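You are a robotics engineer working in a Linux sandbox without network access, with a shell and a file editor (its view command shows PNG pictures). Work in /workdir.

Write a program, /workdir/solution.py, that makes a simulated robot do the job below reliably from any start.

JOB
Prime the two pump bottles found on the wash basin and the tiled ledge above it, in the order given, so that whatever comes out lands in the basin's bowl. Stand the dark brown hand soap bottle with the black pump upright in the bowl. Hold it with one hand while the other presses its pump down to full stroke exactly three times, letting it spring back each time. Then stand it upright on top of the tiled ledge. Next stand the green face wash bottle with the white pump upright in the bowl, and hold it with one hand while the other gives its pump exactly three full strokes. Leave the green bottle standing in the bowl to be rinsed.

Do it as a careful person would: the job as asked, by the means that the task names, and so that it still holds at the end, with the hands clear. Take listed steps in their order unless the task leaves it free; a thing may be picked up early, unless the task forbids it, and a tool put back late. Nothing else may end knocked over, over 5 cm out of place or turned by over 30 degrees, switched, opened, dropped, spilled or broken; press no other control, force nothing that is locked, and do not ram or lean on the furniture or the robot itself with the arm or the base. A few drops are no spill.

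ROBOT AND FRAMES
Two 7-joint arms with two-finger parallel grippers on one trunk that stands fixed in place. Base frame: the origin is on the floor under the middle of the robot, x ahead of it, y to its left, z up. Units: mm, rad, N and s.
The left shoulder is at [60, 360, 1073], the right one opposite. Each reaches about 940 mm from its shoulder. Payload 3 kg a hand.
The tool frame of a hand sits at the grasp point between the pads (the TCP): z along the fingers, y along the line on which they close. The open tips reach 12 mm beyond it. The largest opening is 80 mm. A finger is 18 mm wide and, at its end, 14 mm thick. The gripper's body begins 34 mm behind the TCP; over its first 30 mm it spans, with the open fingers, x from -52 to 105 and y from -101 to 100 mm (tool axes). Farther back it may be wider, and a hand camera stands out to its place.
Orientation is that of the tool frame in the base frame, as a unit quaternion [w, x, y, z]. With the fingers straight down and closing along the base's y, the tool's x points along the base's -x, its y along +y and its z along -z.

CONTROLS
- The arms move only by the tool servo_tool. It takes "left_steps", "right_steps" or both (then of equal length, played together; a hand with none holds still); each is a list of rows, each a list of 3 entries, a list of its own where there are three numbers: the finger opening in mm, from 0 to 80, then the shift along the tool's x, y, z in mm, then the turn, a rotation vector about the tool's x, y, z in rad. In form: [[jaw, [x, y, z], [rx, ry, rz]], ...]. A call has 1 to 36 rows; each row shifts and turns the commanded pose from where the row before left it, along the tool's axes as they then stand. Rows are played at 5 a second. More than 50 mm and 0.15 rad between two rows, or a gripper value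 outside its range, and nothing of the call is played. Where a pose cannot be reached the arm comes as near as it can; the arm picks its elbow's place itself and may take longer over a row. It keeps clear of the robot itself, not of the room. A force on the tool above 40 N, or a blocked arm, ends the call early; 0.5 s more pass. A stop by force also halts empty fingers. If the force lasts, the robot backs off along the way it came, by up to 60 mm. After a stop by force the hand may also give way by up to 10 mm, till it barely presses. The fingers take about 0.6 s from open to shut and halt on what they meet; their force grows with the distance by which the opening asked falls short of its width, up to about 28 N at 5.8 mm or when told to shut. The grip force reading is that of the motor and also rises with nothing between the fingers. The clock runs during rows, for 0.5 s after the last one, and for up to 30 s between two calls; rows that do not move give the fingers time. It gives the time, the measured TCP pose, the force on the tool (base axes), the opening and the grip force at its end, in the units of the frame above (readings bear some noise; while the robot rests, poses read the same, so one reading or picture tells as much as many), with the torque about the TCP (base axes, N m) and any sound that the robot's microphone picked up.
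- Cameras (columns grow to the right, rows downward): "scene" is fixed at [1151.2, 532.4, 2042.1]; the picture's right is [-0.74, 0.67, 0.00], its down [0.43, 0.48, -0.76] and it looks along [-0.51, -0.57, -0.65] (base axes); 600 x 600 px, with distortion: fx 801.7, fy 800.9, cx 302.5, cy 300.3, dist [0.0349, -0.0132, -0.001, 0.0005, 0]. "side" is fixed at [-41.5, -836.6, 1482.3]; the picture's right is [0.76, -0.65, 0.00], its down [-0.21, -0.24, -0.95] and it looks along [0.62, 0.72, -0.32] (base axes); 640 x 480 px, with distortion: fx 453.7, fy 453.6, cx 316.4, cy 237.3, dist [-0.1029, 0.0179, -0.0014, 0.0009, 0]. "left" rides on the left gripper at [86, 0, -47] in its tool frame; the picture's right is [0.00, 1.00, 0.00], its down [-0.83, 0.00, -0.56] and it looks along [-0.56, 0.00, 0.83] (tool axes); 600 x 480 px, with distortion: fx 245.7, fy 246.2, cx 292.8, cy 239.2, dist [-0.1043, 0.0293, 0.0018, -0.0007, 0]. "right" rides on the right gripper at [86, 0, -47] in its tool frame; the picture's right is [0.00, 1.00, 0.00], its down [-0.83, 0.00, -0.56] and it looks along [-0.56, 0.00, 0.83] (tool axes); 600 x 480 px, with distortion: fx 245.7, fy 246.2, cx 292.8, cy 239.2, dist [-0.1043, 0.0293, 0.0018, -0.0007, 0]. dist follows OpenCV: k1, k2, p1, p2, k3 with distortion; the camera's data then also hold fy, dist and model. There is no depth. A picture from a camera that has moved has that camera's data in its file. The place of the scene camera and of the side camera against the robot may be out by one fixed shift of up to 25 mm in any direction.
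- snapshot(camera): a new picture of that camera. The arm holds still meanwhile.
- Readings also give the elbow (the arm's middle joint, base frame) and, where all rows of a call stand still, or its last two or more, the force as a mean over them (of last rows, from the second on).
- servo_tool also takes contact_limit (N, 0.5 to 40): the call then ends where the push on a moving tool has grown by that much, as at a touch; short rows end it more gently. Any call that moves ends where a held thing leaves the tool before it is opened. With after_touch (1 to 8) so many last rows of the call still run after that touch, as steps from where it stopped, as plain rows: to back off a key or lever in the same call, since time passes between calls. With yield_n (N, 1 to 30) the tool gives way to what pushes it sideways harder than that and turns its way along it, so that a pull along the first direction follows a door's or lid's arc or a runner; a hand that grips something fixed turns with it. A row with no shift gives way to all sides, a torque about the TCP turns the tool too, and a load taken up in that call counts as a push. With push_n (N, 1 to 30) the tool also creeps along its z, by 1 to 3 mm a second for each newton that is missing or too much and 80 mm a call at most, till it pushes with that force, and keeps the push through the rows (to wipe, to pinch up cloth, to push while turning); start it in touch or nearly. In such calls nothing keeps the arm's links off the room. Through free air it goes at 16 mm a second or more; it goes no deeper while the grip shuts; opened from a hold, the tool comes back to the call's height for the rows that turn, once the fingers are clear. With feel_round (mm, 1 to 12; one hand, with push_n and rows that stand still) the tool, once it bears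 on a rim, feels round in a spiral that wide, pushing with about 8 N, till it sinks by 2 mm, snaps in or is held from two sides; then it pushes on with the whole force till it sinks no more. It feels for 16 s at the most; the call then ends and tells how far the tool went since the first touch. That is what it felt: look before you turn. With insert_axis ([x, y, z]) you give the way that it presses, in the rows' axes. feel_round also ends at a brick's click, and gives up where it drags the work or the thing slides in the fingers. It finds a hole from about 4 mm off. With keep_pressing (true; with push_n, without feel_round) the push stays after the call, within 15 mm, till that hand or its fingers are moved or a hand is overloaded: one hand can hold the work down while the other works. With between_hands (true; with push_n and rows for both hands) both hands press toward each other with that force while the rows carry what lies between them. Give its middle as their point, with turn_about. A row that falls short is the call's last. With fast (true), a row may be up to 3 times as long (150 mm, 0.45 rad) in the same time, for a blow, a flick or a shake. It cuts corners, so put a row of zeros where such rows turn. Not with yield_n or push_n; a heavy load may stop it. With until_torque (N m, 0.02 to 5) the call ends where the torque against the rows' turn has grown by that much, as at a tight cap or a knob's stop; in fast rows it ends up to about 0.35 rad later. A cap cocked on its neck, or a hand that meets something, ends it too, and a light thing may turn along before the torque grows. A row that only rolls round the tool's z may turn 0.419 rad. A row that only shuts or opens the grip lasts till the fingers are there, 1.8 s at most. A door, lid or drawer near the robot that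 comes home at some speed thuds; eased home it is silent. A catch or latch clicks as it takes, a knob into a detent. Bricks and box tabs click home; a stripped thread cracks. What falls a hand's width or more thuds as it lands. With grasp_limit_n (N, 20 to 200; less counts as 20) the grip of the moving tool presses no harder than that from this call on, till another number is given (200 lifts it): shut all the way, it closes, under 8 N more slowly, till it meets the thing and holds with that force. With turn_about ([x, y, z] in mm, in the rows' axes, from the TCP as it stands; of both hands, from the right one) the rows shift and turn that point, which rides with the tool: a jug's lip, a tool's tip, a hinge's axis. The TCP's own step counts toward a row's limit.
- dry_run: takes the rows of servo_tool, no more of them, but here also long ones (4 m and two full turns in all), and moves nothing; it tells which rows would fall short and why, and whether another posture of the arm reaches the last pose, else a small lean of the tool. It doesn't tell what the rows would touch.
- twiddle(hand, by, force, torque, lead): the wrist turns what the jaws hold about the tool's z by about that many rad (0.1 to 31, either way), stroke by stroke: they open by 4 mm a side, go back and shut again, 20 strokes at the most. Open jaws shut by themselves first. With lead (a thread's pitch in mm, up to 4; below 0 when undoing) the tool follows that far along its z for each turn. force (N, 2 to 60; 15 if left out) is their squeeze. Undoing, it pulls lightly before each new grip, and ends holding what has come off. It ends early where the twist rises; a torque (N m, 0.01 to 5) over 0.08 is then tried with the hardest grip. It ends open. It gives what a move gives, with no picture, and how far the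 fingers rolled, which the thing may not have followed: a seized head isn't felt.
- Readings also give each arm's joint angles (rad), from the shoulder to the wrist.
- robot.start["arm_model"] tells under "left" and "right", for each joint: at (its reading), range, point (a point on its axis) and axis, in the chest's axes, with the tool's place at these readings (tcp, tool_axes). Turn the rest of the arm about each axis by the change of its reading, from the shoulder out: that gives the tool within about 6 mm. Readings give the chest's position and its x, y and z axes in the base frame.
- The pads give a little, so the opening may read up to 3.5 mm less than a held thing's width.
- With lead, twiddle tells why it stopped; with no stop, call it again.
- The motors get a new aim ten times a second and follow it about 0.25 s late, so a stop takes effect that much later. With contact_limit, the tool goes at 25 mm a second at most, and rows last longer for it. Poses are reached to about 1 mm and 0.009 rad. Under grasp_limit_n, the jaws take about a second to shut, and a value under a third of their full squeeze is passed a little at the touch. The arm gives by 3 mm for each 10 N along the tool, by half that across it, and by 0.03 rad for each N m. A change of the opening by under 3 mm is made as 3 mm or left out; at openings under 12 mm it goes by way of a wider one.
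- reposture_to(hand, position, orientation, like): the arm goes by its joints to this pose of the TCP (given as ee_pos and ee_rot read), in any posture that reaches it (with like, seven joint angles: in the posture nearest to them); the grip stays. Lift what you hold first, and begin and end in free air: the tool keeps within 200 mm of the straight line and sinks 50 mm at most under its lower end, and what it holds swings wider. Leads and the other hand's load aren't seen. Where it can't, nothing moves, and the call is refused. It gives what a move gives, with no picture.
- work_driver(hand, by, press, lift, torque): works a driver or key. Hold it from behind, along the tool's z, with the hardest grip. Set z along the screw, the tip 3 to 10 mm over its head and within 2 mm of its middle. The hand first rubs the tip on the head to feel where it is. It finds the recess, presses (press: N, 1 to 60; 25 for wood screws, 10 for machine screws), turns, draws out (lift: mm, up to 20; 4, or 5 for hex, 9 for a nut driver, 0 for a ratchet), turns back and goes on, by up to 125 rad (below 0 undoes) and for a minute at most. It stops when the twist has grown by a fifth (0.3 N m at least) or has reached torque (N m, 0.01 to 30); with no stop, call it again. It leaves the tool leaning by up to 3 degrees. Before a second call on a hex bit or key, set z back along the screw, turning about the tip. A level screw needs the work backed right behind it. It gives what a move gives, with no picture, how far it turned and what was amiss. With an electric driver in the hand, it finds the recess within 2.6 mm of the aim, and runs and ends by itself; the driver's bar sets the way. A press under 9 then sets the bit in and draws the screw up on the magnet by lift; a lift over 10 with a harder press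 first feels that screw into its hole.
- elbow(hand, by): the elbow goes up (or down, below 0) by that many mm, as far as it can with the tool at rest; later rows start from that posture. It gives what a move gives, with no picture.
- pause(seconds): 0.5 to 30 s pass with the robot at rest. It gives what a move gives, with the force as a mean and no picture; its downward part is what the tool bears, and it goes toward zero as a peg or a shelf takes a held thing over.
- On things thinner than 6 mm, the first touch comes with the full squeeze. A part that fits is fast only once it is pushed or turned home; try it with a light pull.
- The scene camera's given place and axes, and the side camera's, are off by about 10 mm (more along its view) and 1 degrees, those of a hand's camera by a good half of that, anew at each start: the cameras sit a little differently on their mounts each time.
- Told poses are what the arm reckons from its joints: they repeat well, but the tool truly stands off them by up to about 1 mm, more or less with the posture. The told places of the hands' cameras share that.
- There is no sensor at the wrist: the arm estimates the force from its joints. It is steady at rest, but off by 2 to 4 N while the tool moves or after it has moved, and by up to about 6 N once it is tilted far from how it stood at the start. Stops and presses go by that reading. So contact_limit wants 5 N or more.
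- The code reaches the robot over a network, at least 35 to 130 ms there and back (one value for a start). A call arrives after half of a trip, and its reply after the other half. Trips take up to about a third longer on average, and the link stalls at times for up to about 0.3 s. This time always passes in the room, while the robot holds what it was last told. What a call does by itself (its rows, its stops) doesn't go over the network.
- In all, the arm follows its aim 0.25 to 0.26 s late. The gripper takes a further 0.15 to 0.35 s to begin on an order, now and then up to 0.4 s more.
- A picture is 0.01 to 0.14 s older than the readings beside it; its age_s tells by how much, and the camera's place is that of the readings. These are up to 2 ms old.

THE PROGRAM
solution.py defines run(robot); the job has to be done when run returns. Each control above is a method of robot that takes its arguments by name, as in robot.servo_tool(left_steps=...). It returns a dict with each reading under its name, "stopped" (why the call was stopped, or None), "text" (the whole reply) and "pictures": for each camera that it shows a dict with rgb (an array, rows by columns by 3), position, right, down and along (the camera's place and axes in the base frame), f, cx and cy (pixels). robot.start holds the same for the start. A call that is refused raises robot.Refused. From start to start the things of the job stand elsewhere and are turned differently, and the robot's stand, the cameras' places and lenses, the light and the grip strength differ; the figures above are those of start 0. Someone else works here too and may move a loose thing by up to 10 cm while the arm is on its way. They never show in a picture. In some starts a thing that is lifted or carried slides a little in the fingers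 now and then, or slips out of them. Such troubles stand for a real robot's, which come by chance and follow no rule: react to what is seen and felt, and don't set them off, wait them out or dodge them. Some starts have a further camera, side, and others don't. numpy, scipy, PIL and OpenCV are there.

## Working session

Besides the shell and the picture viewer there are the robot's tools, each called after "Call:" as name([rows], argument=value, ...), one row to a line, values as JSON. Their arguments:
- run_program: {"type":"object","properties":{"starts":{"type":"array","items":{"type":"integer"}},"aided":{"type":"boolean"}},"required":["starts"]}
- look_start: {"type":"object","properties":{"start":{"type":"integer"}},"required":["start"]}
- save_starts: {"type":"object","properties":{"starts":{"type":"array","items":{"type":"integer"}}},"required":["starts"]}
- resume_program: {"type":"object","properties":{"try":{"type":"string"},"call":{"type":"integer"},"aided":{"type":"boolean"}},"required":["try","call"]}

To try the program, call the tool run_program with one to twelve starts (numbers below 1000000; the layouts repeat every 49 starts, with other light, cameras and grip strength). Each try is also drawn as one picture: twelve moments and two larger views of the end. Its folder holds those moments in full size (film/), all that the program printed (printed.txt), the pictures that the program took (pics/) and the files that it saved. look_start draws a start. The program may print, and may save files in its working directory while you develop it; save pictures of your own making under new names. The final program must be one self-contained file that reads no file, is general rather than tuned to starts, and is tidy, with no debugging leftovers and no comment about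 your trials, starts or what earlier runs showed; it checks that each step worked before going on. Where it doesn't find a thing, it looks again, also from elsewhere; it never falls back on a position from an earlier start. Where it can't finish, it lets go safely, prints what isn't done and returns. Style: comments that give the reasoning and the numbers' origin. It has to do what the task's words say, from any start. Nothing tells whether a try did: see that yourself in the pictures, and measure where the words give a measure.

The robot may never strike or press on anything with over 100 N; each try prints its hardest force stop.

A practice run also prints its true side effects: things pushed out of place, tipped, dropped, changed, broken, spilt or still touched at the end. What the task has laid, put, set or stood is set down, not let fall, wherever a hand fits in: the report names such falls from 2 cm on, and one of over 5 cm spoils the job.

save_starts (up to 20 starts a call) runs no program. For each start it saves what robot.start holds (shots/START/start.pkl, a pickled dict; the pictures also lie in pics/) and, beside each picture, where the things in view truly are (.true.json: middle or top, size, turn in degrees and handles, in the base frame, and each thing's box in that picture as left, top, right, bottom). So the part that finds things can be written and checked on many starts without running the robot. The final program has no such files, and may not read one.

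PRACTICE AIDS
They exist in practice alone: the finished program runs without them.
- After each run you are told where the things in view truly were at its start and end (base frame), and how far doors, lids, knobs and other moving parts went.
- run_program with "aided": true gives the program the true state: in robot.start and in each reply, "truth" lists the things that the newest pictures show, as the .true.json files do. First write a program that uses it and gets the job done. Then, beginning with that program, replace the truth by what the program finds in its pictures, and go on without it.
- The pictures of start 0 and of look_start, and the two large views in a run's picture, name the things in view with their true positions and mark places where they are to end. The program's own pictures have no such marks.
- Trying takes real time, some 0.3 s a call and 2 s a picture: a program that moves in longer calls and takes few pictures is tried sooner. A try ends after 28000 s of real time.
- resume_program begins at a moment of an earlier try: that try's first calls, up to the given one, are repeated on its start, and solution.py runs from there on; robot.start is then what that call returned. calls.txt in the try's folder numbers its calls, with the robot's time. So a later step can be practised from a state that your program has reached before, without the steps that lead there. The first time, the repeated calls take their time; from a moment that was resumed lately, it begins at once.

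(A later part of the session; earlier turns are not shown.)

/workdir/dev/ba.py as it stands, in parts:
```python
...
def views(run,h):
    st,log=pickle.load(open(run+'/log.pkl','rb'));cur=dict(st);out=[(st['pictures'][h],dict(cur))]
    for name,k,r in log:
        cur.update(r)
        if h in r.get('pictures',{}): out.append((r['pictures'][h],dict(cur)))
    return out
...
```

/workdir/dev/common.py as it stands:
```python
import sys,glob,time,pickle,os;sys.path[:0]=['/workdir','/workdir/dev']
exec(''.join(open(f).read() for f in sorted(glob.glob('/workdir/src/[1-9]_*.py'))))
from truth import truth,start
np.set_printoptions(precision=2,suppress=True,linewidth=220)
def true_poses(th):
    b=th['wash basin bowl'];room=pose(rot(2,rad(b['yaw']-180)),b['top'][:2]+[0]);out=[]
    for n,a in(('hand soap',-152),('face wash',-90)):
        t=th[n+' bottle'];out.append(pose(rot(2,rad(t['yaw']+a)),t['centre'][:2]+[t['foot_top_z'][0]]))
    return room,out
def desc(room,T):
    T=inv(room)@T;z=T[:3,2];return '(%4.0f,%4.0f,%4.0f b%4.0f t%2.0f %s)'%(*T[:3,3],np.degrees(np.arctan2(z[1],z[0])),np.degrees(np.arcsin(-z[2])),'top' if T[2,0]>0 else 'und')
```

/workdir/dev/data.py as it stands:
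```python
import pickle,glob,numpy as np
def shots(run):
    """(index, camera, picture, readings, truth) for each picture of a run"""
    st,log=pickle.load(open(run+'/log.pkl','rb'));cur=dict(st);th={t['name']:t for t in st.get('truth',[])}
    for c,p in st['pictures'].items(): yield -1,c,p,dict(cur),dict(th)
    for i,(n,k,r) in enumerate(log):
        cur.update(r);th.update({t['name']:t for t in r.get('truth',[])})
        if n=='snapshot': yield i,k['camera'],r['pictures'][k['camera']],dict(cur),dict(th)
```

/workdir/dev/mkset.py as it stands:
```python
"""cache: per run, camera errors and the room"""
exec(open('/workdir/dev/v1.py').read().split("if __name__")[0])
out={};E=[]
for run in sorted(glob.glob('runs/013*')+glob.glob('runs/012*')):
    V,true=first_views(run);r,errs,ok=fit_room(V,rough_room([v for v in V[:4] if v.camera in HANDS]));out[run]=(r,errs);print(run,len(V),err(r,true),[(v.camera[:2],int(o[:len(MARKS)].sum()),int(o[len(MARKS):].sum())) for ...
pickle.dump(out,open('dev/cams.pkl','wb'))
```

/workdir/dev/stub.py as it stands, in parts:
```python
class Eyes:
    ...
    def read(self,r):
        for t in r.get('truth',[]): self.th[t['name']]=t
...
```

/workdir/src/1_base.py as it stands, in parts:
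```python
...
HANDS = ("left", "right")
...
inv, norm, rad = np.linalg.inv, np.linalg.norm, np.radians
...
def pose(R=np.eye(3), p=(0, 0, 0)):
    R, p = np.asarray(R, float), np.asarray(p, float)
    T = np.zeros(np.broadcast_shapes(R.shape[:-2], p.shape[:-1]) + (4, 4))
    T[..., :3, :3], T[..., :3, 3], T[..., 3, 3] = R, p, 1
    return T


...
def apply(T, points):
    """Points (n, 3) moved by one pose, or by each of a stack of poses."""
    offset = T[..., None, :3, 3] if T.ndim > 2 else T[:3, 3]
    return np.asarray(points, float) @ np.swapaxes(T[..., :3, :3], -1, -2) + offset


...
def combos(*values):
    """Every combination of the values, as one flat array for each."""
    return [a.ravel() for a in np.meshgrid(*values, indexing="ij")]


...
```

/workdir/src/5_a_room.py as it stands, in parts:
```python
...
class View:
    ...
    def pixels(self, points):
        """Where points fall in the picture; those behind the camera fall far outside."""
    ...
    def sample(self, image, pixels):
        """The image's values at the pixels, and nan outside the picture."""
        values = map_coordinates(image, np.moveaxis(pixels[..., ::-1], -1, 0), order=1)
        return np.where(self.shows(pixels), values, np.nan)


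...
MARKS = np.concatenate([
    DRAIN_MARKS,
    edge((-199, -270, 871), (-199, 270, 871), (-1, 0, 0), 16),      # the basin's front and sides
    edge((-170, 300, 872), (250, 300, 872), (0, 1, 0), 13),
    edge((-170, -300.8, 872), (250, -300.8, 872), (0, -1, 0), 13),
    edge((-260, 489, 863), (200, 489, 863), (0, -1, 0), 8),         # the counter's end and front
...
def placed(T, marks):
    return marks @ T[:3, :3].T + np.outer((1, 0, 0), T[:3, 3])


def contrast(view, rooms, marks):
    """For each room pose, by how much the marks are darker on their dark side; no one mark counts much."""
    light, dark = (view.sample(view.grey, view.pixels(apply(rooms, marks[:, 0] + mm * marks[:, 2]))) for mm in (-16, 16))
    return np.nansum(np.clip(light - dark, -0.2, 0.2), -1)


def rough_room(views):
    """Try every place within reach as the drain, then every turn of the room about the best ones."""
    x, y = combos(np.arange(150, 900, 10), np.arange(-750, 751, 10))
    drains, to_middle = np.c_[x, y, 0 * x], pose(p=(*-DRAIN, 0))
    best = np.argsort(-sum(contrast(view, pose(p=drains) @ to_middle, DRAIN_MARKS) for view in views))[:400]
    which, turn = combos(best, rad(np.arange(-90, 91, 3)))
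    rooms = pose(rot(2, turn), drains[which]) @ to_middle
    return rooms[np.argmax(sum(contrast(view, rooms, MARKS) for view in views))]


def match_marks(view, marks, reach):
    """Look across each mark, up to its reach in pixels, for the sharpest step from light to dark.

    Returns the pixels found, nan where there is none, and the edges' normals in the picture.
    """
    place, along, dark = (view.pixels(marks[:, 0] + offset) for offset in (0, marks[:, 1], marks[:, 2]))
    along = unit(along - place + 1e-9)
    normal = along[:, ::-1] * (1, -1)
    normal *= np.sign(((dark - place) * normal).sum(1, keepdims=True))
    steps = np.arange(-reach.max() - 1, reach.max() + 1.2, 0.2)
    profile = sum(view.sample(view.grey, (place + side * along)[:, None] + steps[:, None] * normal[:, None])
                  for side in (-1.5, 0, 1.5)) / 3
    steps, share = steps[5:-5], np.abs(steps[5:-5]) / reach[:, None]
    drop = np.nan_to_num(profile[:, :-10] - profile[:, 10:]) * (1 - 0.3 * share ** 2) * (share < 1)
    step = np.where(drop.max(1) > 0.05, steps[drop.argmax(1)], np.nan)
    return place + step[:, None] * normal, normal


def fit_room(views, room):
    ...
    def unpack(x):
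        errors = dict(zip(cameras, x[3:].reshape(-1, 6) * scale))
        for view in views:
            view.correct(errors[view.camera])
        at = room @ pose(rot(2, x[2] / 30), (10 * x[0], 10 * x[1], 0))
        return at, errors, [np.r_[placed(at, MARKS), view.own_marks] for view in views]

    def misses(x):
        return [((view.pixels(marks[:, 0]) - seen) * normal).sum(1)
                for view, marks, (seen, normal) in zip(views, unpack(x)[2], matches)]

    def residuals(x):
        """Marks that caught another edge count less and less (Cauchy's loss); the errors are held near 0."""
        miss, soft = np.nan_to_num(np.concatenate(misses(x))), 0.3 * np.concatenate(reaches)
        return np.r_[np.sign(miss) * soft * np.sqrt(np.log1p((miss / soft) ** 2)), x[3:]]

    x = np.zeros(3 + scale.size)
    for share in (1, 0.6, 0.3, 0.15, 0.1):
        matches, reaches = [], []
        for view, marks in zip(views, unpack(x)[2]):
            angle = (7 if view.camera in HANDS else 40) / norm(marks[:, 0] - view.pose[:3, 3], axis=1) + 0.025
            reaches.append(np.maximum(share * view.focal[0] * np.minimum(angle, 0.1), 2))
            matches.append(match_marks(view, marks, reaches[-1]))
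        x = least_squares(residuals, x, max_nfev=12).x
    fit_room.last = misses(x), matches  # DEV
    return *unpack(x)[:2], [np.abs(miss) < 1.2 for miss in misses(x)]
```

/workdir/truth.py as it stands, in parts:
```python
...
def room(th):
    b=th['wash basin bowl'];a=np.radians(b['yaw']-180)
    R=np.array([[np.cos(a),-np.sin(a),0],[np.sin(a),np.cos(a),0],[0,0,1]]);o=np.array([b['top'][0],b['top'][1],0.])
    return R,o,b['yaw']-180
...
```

View /workdir/view/a.png

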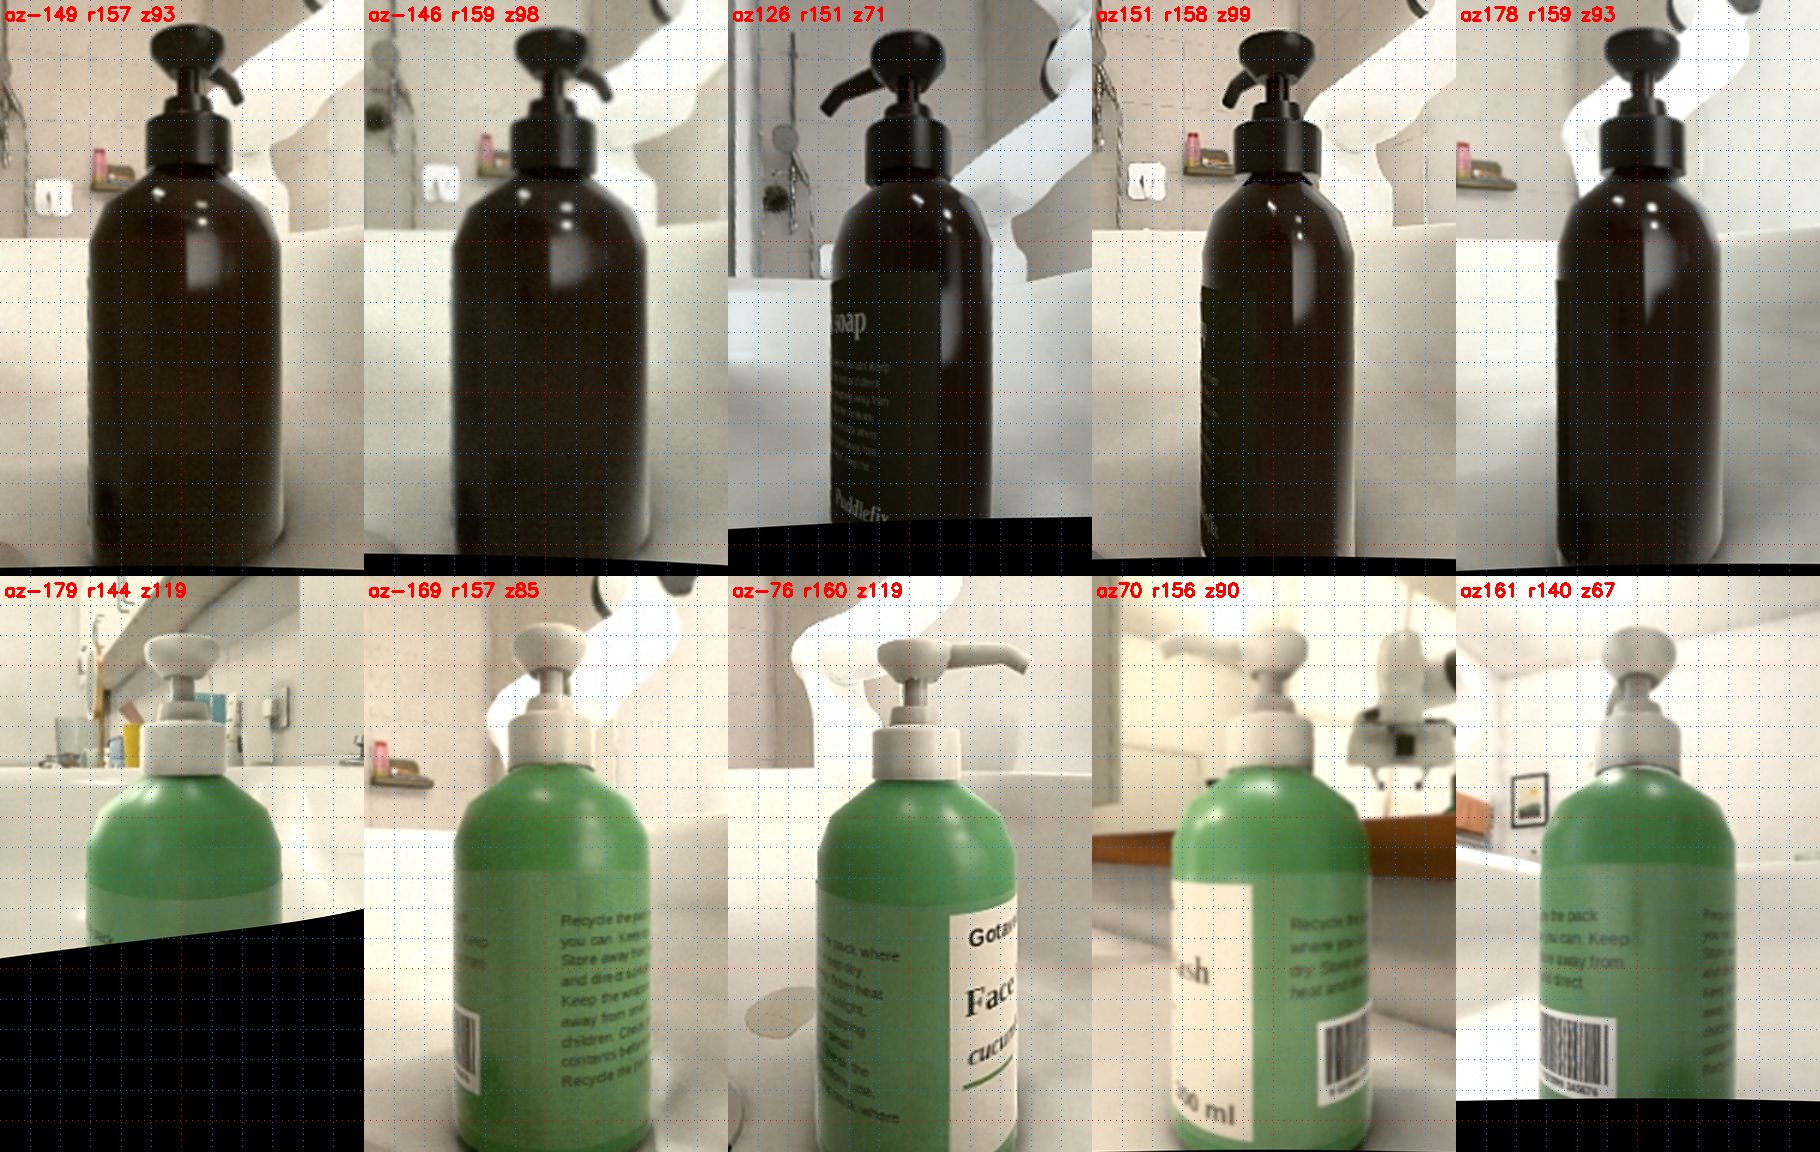

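```bash
cd /workdir && python3 - <<'E'
s=open('src/5_a_room.py').read()
a=s.index("def contrast(");b=s.index("def rough_room(")
s=s[:a]+'''def contrast(view, poses, marks, width=16):
    """For the marks at each pose, by how much they are darker on their dark side; no one mark counts much."""
    light, dark = (view.sample(view.grey, view.pixels(apply(poses, marks[:, 0] + mm * marks[:, 2]))) for mm in (-width, width))
    return np.nansum(np.clip(light - dark, -0.2, 0.35), -1)


'''+s[b:]
s=s.replace('''def match_marks(''','''def rough_shift(views, room):
    """The shift of the views' camera on its mount that best fits the pads or, without any, the room."""
    on_hand = views[0].camera in HANDS
    step, width = (1.0, 1.2) if on_hand else (7.0, 10)
    shifts = step * np.stack(combos(np.arange(-12, 13), np.arange(-12, 13), np.arange(-18, 19, 2)), 1)
    return shifts[np.argmax(sum(
        contrast(view, pose(p=(view.pose[:3, 3] - apply(view.told, shifts))),
                 view.own_marks if on_hand else placed(room, MARKS), width) for view in views) - norm(shifts, axis=1) / step / 40)]


def match_marks(''')
s=s.replace('''    x = np.zeros(3 + scale.size)
    for share in (1, 0.6, 0.3, 0.15, 0.1):
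        matches, reaches = [], []
        for view, marks in zip(views, unpack(x)[2]):
            angle = (7 if view.camera in HANDS else 40) / norm(marks[:, 0] - view.pose[:3, 3], axis=1) + 0.025
            reaches.append(np.maximum(share * view.focal[0] * np.minimum(angle, 0.1), 2))
            matches.append(match_marks(view, marks, reaches[-1]))
''','''    x = np.zeros(3 + scale.size)
    unpack(x)
    for i, camera in enumerate(cameras):
        x[3 + 6 * i:6 + 6 * i] = rough_shift([view for view in views if view.camera == camera], room) / scale[i, :3]
    for reach in (9, 6, 4, 2.5, 2.5):
        matches = [match_marks(view, marks, reach) for view, marks in zip(views, unpack(x)[2])]
''')
s=s.replace("np.nan_to_num(np.concatenate(misses(x))), 0.3 * np.concatenate(reaches)","np.nan_to_num(np.concatenate(misses(x))), 0.3 * reach")
s=s.replace("np.arange(-reach.max() - 1, reach.max() + 1.2, 0.2)","np.arange(-reach - 1, reach + 1.1, 0.2)").replace('''    steps, share = steps[5:-5], np.abs(steps[5:-5]) / reach[:, None]
    drop = np.nan_to_num(profile[:, :-10] - profile[:, 10:]) * (1 - 0.3 * share ** 2) * (share < 1)''','''    steps = steps[5:-5]
    drop = np.nan_to_num(profile[:, :-10] - profile[:, 10:]) * (1 - 0.3 * (steps / reach) ** 2)''').replace("up to its reach in pixels","up to reach pixels")
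open('src/5_a_room.py','w').write(s)
E
export OMP_NUM_THREADS=1; python3 dev/v1.py > view/g0.txt & time python3 dev/mkset.py; wait; cat view/g0.txt
```

```text
runs/012_start25 4 [-1.47  1.73  0.36] [('sc', 41, 0), ('ri', 78, 16), ('le', 38, 16), ('si', 64, 0)]
runs/012_start26 4 [0.83 1.59 0.18] [('sc', 49, 0), ('ri', 9, 16), ('le', 78, 16), ('si', 58, 0)]
runs/012_start3 4 [ 0.03 -2.29 -0.3 ] [('sc', 42, 0), ('ri', 73, 16), ('le', 74, 16), ('si', 63, 0)]
runs/012_start4 4 [ 0.33  0.08 -0.01] [('sc', 44, 0), ('ri', 69, 16), ('le', 72, 16), ('si', 58, 0)]
runs/013_start103 6 [ 0.66  0.56 -0.04] [('sc', 44, 0), ('ri', 79, 16), ('le', 40, 12), ('si', 59, 0), ('le', 48, 8), ('ri', 72, 15)]
runs/013_start105 6 [1.31 0.86 0.24] [('sc', 39, 0), ('ri', 68, 16), ('le', 66, 8), ('si', 61, 0), ('le', 63, 14), ('ri', 46, 16)]
runs/013_start107 6 [ 0.44  0.46 -0.02] [('sc', 48, 0), ('ri', 68, 16), ('le', 75, 12), ('si', 48, 0), ('le', 62, 16), ('ri', 48, 16)]
runs/013_start111 6 [1.55 1.03 0.05] [('sc', 57, 0), ('ri', 55, 4), ('le', 78, 16), ('si', 50, 0), ('le', 61, 9), ('ri', 51, 16)]
runs/013_start117 6 [0.3  2.57 0.4 ] [('sc', 53, 0), ('ri', 67, 16), ('le', 74, 16), ('si', 42, 0), ('le', 56, 16), ('ri', 50, 16)]
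runs/013_start121 6 [0.97 1.23 0.16] [('sc', 48, 0), ('ri', 78, 16), ('le', 38, 16), ('si', 45, 0), ('le', 65, 11), ('ri', 66, 16)]
runs/013_start126 6 [ 0.94 -0.54  0.16] [('sc', 49, 0), ('ri', 65, 16), ('le', 73, 8), ('si', 52, 0), ('le', 63, 16), ('ri', 54, 16)]
runs/013_start128 6 [ 0.28 -0.82  0.22] [('sc', 54, 0), ('ri', 64, 16), ('le', 65, 16), ('si', 48, 0), ('le', 59, 8), ('ri', 55, 16)]
runs/013_start132 6 [1.57 0.76 0.16] [('sc', 61, 0), ('ri', 65, 8), ('le', 66, 12), ('si', 31, 0), ('le', 60, 16), ('ri', 61, 16)]
runs/013_start138 6 [0.91 0.72 0.1 ] [('sc', 39, 0), ('ri', 64, 16), ('le', 63, 16), ('si', 60, 0), ('le', 62, 12), ('ri', 55, 16)]
runs/013_start146 6 [ 0.54 -0.98 -0.02] [('sc', 61, 0), ('ri', 65, 16), ('le', 70, 16), ('si', 16, 0), ('le', 65, 16), ('ri', 57, 16)]
runs/013_start99 6 [ 0.81 -0.87 -0.04] [('sc', 40, 0), ('ri', 68, 16), ('le', 72, 12), ('si', 49, 0), ('le', 60, 16), ('ri', 53, 16)]
runs [0.86 0.42 0.11] [0.43 1.01 0.13] [-0.08 -0.87  1.65  0.11  0.16 -0.1 ] [3.5  2.5  5.32 0.33 0.36 0.28]
1 [ 0.73 -8.91 -0.67] [('sc', 44, 0), ('ri', 13, 16), ('le', 72, 16), ('si', 52, 0)]
18 [2.64 6.79 0.48] [('sc', 58, 0), ('ri', 15, 16), ('le', 73, 16), ('si', 58, 0)]
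33 [ 2.33 -7.98 -0.57] [('sc', 47, 0), ('ri', 11, 16), ('le', 75, 16), ('si', 40, 0)]
36 [ 0.8  -7.16 -0.49] [('sc', 46, 0), ('ri', 6, 16), ('le', 73, 16), ('si', 43, 0)]
42 [-1.04 -9.67 -0.52] [('sc', 48, 0), ('ri', 14, 16), ('le', 67, 16), ('si', 37, 0)]
46 [-0.7  -7.8  -0.52] [('sc', 50, 0), ('ri', 4, 16), ('le', 75, 16), ('si', 53, 0)]
shots [ 0.87 -1.2  -0.05] [1.24 3.08 0.26] [ 0.14  0.16  0.16  0.07 -0.05 -0.03] [3.72 3.42 7.22 0.3  0.36 0.31]
real	0m41.295s
user	0m37.362s
sys	0m3.300s
```

```bash
cd /workdir && ls -la . src dev runs | head -120 && wc -l src/* dev/*.py
```

```text
.:
total 116
drwxr-xr-x  9 agent agent  4096 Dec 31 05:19 .
drwxr-xr-x 22 root  root   4096 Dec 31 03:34 ..
-rw-r--r--  1 agent agent   591 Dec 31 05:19 build.py
drwxr-xr-x  3 agent agent  4096 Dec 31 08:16 dev
-rw-r--r--  1 agent agent   986 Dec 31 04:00 kin.py
-rw-r--r--  1 agent agent   735 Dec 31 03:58 mont.py
-rw-r--r--  1 agent agent  1712 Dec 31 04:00 ortho.py
drwxr-xr-x  2 agent agent  4096 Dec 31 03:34 pics
drwxr-xr-x 26 agent agent  4096 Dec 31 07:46 runs
drwxr-xr-x 56 agent agent  4096 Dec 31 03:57 shots
-rw-r--r--  1 agent agent 52866 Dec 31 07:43 solution.py
drwxr-xr-x  2 agent agent  4096 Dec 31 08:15 src
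drwxr-xr-x  3 agent agent  4096 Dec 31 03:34 start0
-rw-r--r--  1 agent agent  1195 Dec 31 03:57 summ.py
-rw-r--r--  1 agent agent   494 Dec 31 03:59 truth.py
drwxr-xr-x  2 agent agent  4096 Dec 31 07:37 view

dev:
total 184
drwxr-xr-x 3 agent agent 4096 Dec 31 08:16 .
drwxr-xr-x 9 agent agent 4096 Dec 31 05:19 ..
-rw-r--r-- 1 agent agent 3039 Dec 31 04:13 ba.py
-rw-r--r-- 1 agent agent 1899 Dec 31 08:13 cal.py
-rw-r--r-- 1 agent agent 8563 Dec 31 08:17 cams.pkl
-rw-r--r-- 1 agent agent  728 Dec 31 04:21 common.py
-rw-r--r-- 1 agent agent 8990 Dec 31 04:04 core0.py
-rw-r--r-- 1 agent agent  994 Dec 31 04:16 ctrl.py
-rw-r--r-- 1 agent agent 1401 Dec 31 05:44 ctrl2.py
-rw-r--r-- 1 agent agent 2029 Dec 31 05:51 ctrl3.py
-rw-r--r-- 1 agent agent  507 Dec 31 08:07 data.py
-rw-r--r-- 1 agent agent  890 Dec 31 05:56 devhook.py
-rw-r--r-- 1 agent agent 1229 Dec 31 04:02 exp1.py
-rw-r--r-- 1 agent agent 2797 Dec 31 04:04 exp2.py
-rw-r--r-- 1 agent agent  850 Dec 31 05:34 exp3.py
-rw-r--r-- 1 agent agent 1718 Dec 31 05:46 exp4.py
-rw-r--r-- 1 agent agent 5732 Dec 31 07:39 fake.py
-rw-r--r-- 1 agent agent  566 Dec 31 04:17 hops.py
-rw-r--r-- 1 agent agent 1344 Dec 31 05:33 hops2.py
-rw-r--r-- 1 agent agent  677 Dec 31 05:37 hops3.py
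-rw-r--r-- 1 agent agent  676 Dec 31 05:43 hops4.py
-rw-r--r-- 1 agent agent  644 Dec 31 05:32 log.py
-rw-r--r-- 1 agent agent 1360 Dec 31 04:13 meas.py
-rw-r--r-- 1 agent agent  715 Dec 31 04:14 meas2.py
-rw-r--r-- 1 agent agent  532 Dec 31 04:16 meas3.py
-rw-r--r-- 1 agent agent  474 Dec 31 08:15 mkset.py
-rw-r--r-- 1 agent agent  851 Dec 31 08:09 o2.py
-rw-r--r-- 1 agent agent 1439 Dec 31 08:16 ov.py
-rw-r--r-- 1 agent agent 1426 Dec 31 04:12 padstat.py
drwxr-xr-x 2 agent agent 4096 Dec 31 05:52 src_v1
-rw-r--r-- 1 agent agent 1102 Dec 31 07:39 stub.py
-rw-r--r-- 1 agent agent  681 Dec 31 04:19 t1.py
-rw-r--r-- 1 agent agent 1202 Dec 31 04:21 t2.py
-rw-r--r-- 1 agent agent  444 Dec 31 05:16 t3.py
-rw-r--r-- 1 agent agent  933 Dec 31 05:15 t4.py
-rw-r--r-- 1 agent agent 1039 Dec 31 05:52 t5.py
-rw-r--r-- 1 agent agent 1000 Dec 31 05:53 t6.py
-rw-r--r-- 1 agent agent 1296 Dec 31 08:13 v1.py
-rw-r--r-- 1 agent agent  595 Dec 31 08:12 v2.py
-rw-r--r-- 1 agent agent  176 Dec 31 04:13 x48left.npy
-rw-r--r-- 1 agent agent  176 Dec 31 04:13 x48right.npy

runs:
total 104
drwxr-xr-x 26 agent agent 4096 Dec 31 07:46 .
drwxr-xr-x  9 agent agent 4096 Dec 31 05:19 ..
drwxr-xr-x  4 agent agent 4096 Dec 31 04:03 004_start48
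drwxr-xr-x  4 agent agent 4096 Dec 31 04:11 005_start48
drwxr-xr-x  4 agent agent 4096 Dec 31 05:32 006_start2
drwxr-xr-x  3 agent agent 4096 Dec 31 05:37 007_start2
drwxr-xr-x  3 agent agent 4096 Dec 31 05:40 008_start2
drwxr-xr-x  3 agent agent 4096 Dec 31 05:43 009_start2
drwxr-xr-x  4 agent agent 4096 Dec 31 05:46 010_start2
drwxr-xr-x  4 agent agent 4096 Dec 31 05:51 011_start2
drwxr-xr-x  4 agent agent 4096 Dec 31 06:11 012_start25
drwxr-xr-x  4 agent agent 4096 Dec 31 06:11 012_start26
drwxr-xr-x  4 agent agent 4096 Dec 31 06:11 012_start3
drwxr-xr-x  4 agent agent 4096 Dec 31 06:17 012_start4
drwxr-xr-x  4 agent agent 4096 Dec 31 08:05 013_start103
drwxr-xr-x  4 agent agent 4096 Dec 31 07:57 013_start105
drwxr-xr-x  4 agent agent 4096 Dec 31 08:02 013_start107
drwxr-xr-x  4 agent agent 4096 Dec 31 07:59 013_start111
drwxr-xr-x  4 agent agent 4096 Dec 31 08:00 013_start117
drwxr-xr-x  4 agent agent 4096 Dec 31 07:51 013_start121
drwxr-xr-x  4 agent agent 4096 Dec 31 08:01 013_start126
drwxr-xr-x  4 agent agent 4096 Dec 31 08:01 013_start128
drwxr-xr-x  4 agent agent 4096 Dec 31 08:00 013_start132
drwxr-xr-x  4 agent agent 4096 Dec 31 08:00 013_start138
drwxr-xr-x  4 agent agent 4096 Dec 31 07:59 013_start146
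drwxr-xr-x  4 agent agent 4096 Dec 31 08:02 013_start99

src:
total 80
drwxr-xr-x 2 agent agent  4096 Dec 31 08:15 .
drwxr-xr-x 9 agent agent  4096 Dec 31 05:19 ..
-rw-r--r-- 1 agent agent  9371 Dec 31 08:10 1_base.py
-rw-r--r-- 1 agent agent  8696 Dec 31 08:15 2_world.py
-rw-r--r-- 1 agent agent 19964 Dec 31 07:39 3_plan.py
-rw-r--r-- 1 agent agent  2728 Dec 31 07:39 4_arms.py
-rw-r--r-- 1 agent agent  8286 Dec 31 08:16 5_a_room.py
-rw-r--r-- 1 agent agent 10163 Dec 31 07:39 6_job.py
   231 src/1_base.py
   170 src/2_world.py
   333 src/3_plan.py
    66 src/4_arms.py
   156 src/5_a_room.py
   210 src/6_job.py
    52 dev/ba.py
    26 dev/cal.py
    11 dev/common.py
   145 dev/core0.py
    18 dev/ctrl.py
    25 dev/ctrl2.py
    36 dev/ctrl3.py
     8 dev/data.py
    22 dev/devhook.py
    22 dev/exp1.py
    41 dev/exp2.py
    16 dev/exp3.py
    25 dev/exp4.py
    78 dev/fake.py
     9 dev/hops.py
    23 dev/hops2.py
    10 dev/hops3.py
    11 dev/hops4.py
     8 dev/log.py
    23 dev/meas.py
    12 dev/meas2.py
     7 dev/meas3.py
     6 dev/mkset.py
    13 dev/o2.py
    18 dev/ov.py
    20 dev/padstat.py
    22 dev/stub.py
     7 dev/t1.py
    20 dev/t2.py
    11 dev/t3.py
    13 dev/t4.py
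    16 dev/t5.py
    15 dev/t6.py
    23 dev/v1.py
    10 dev/v2.py
  1988 total
```

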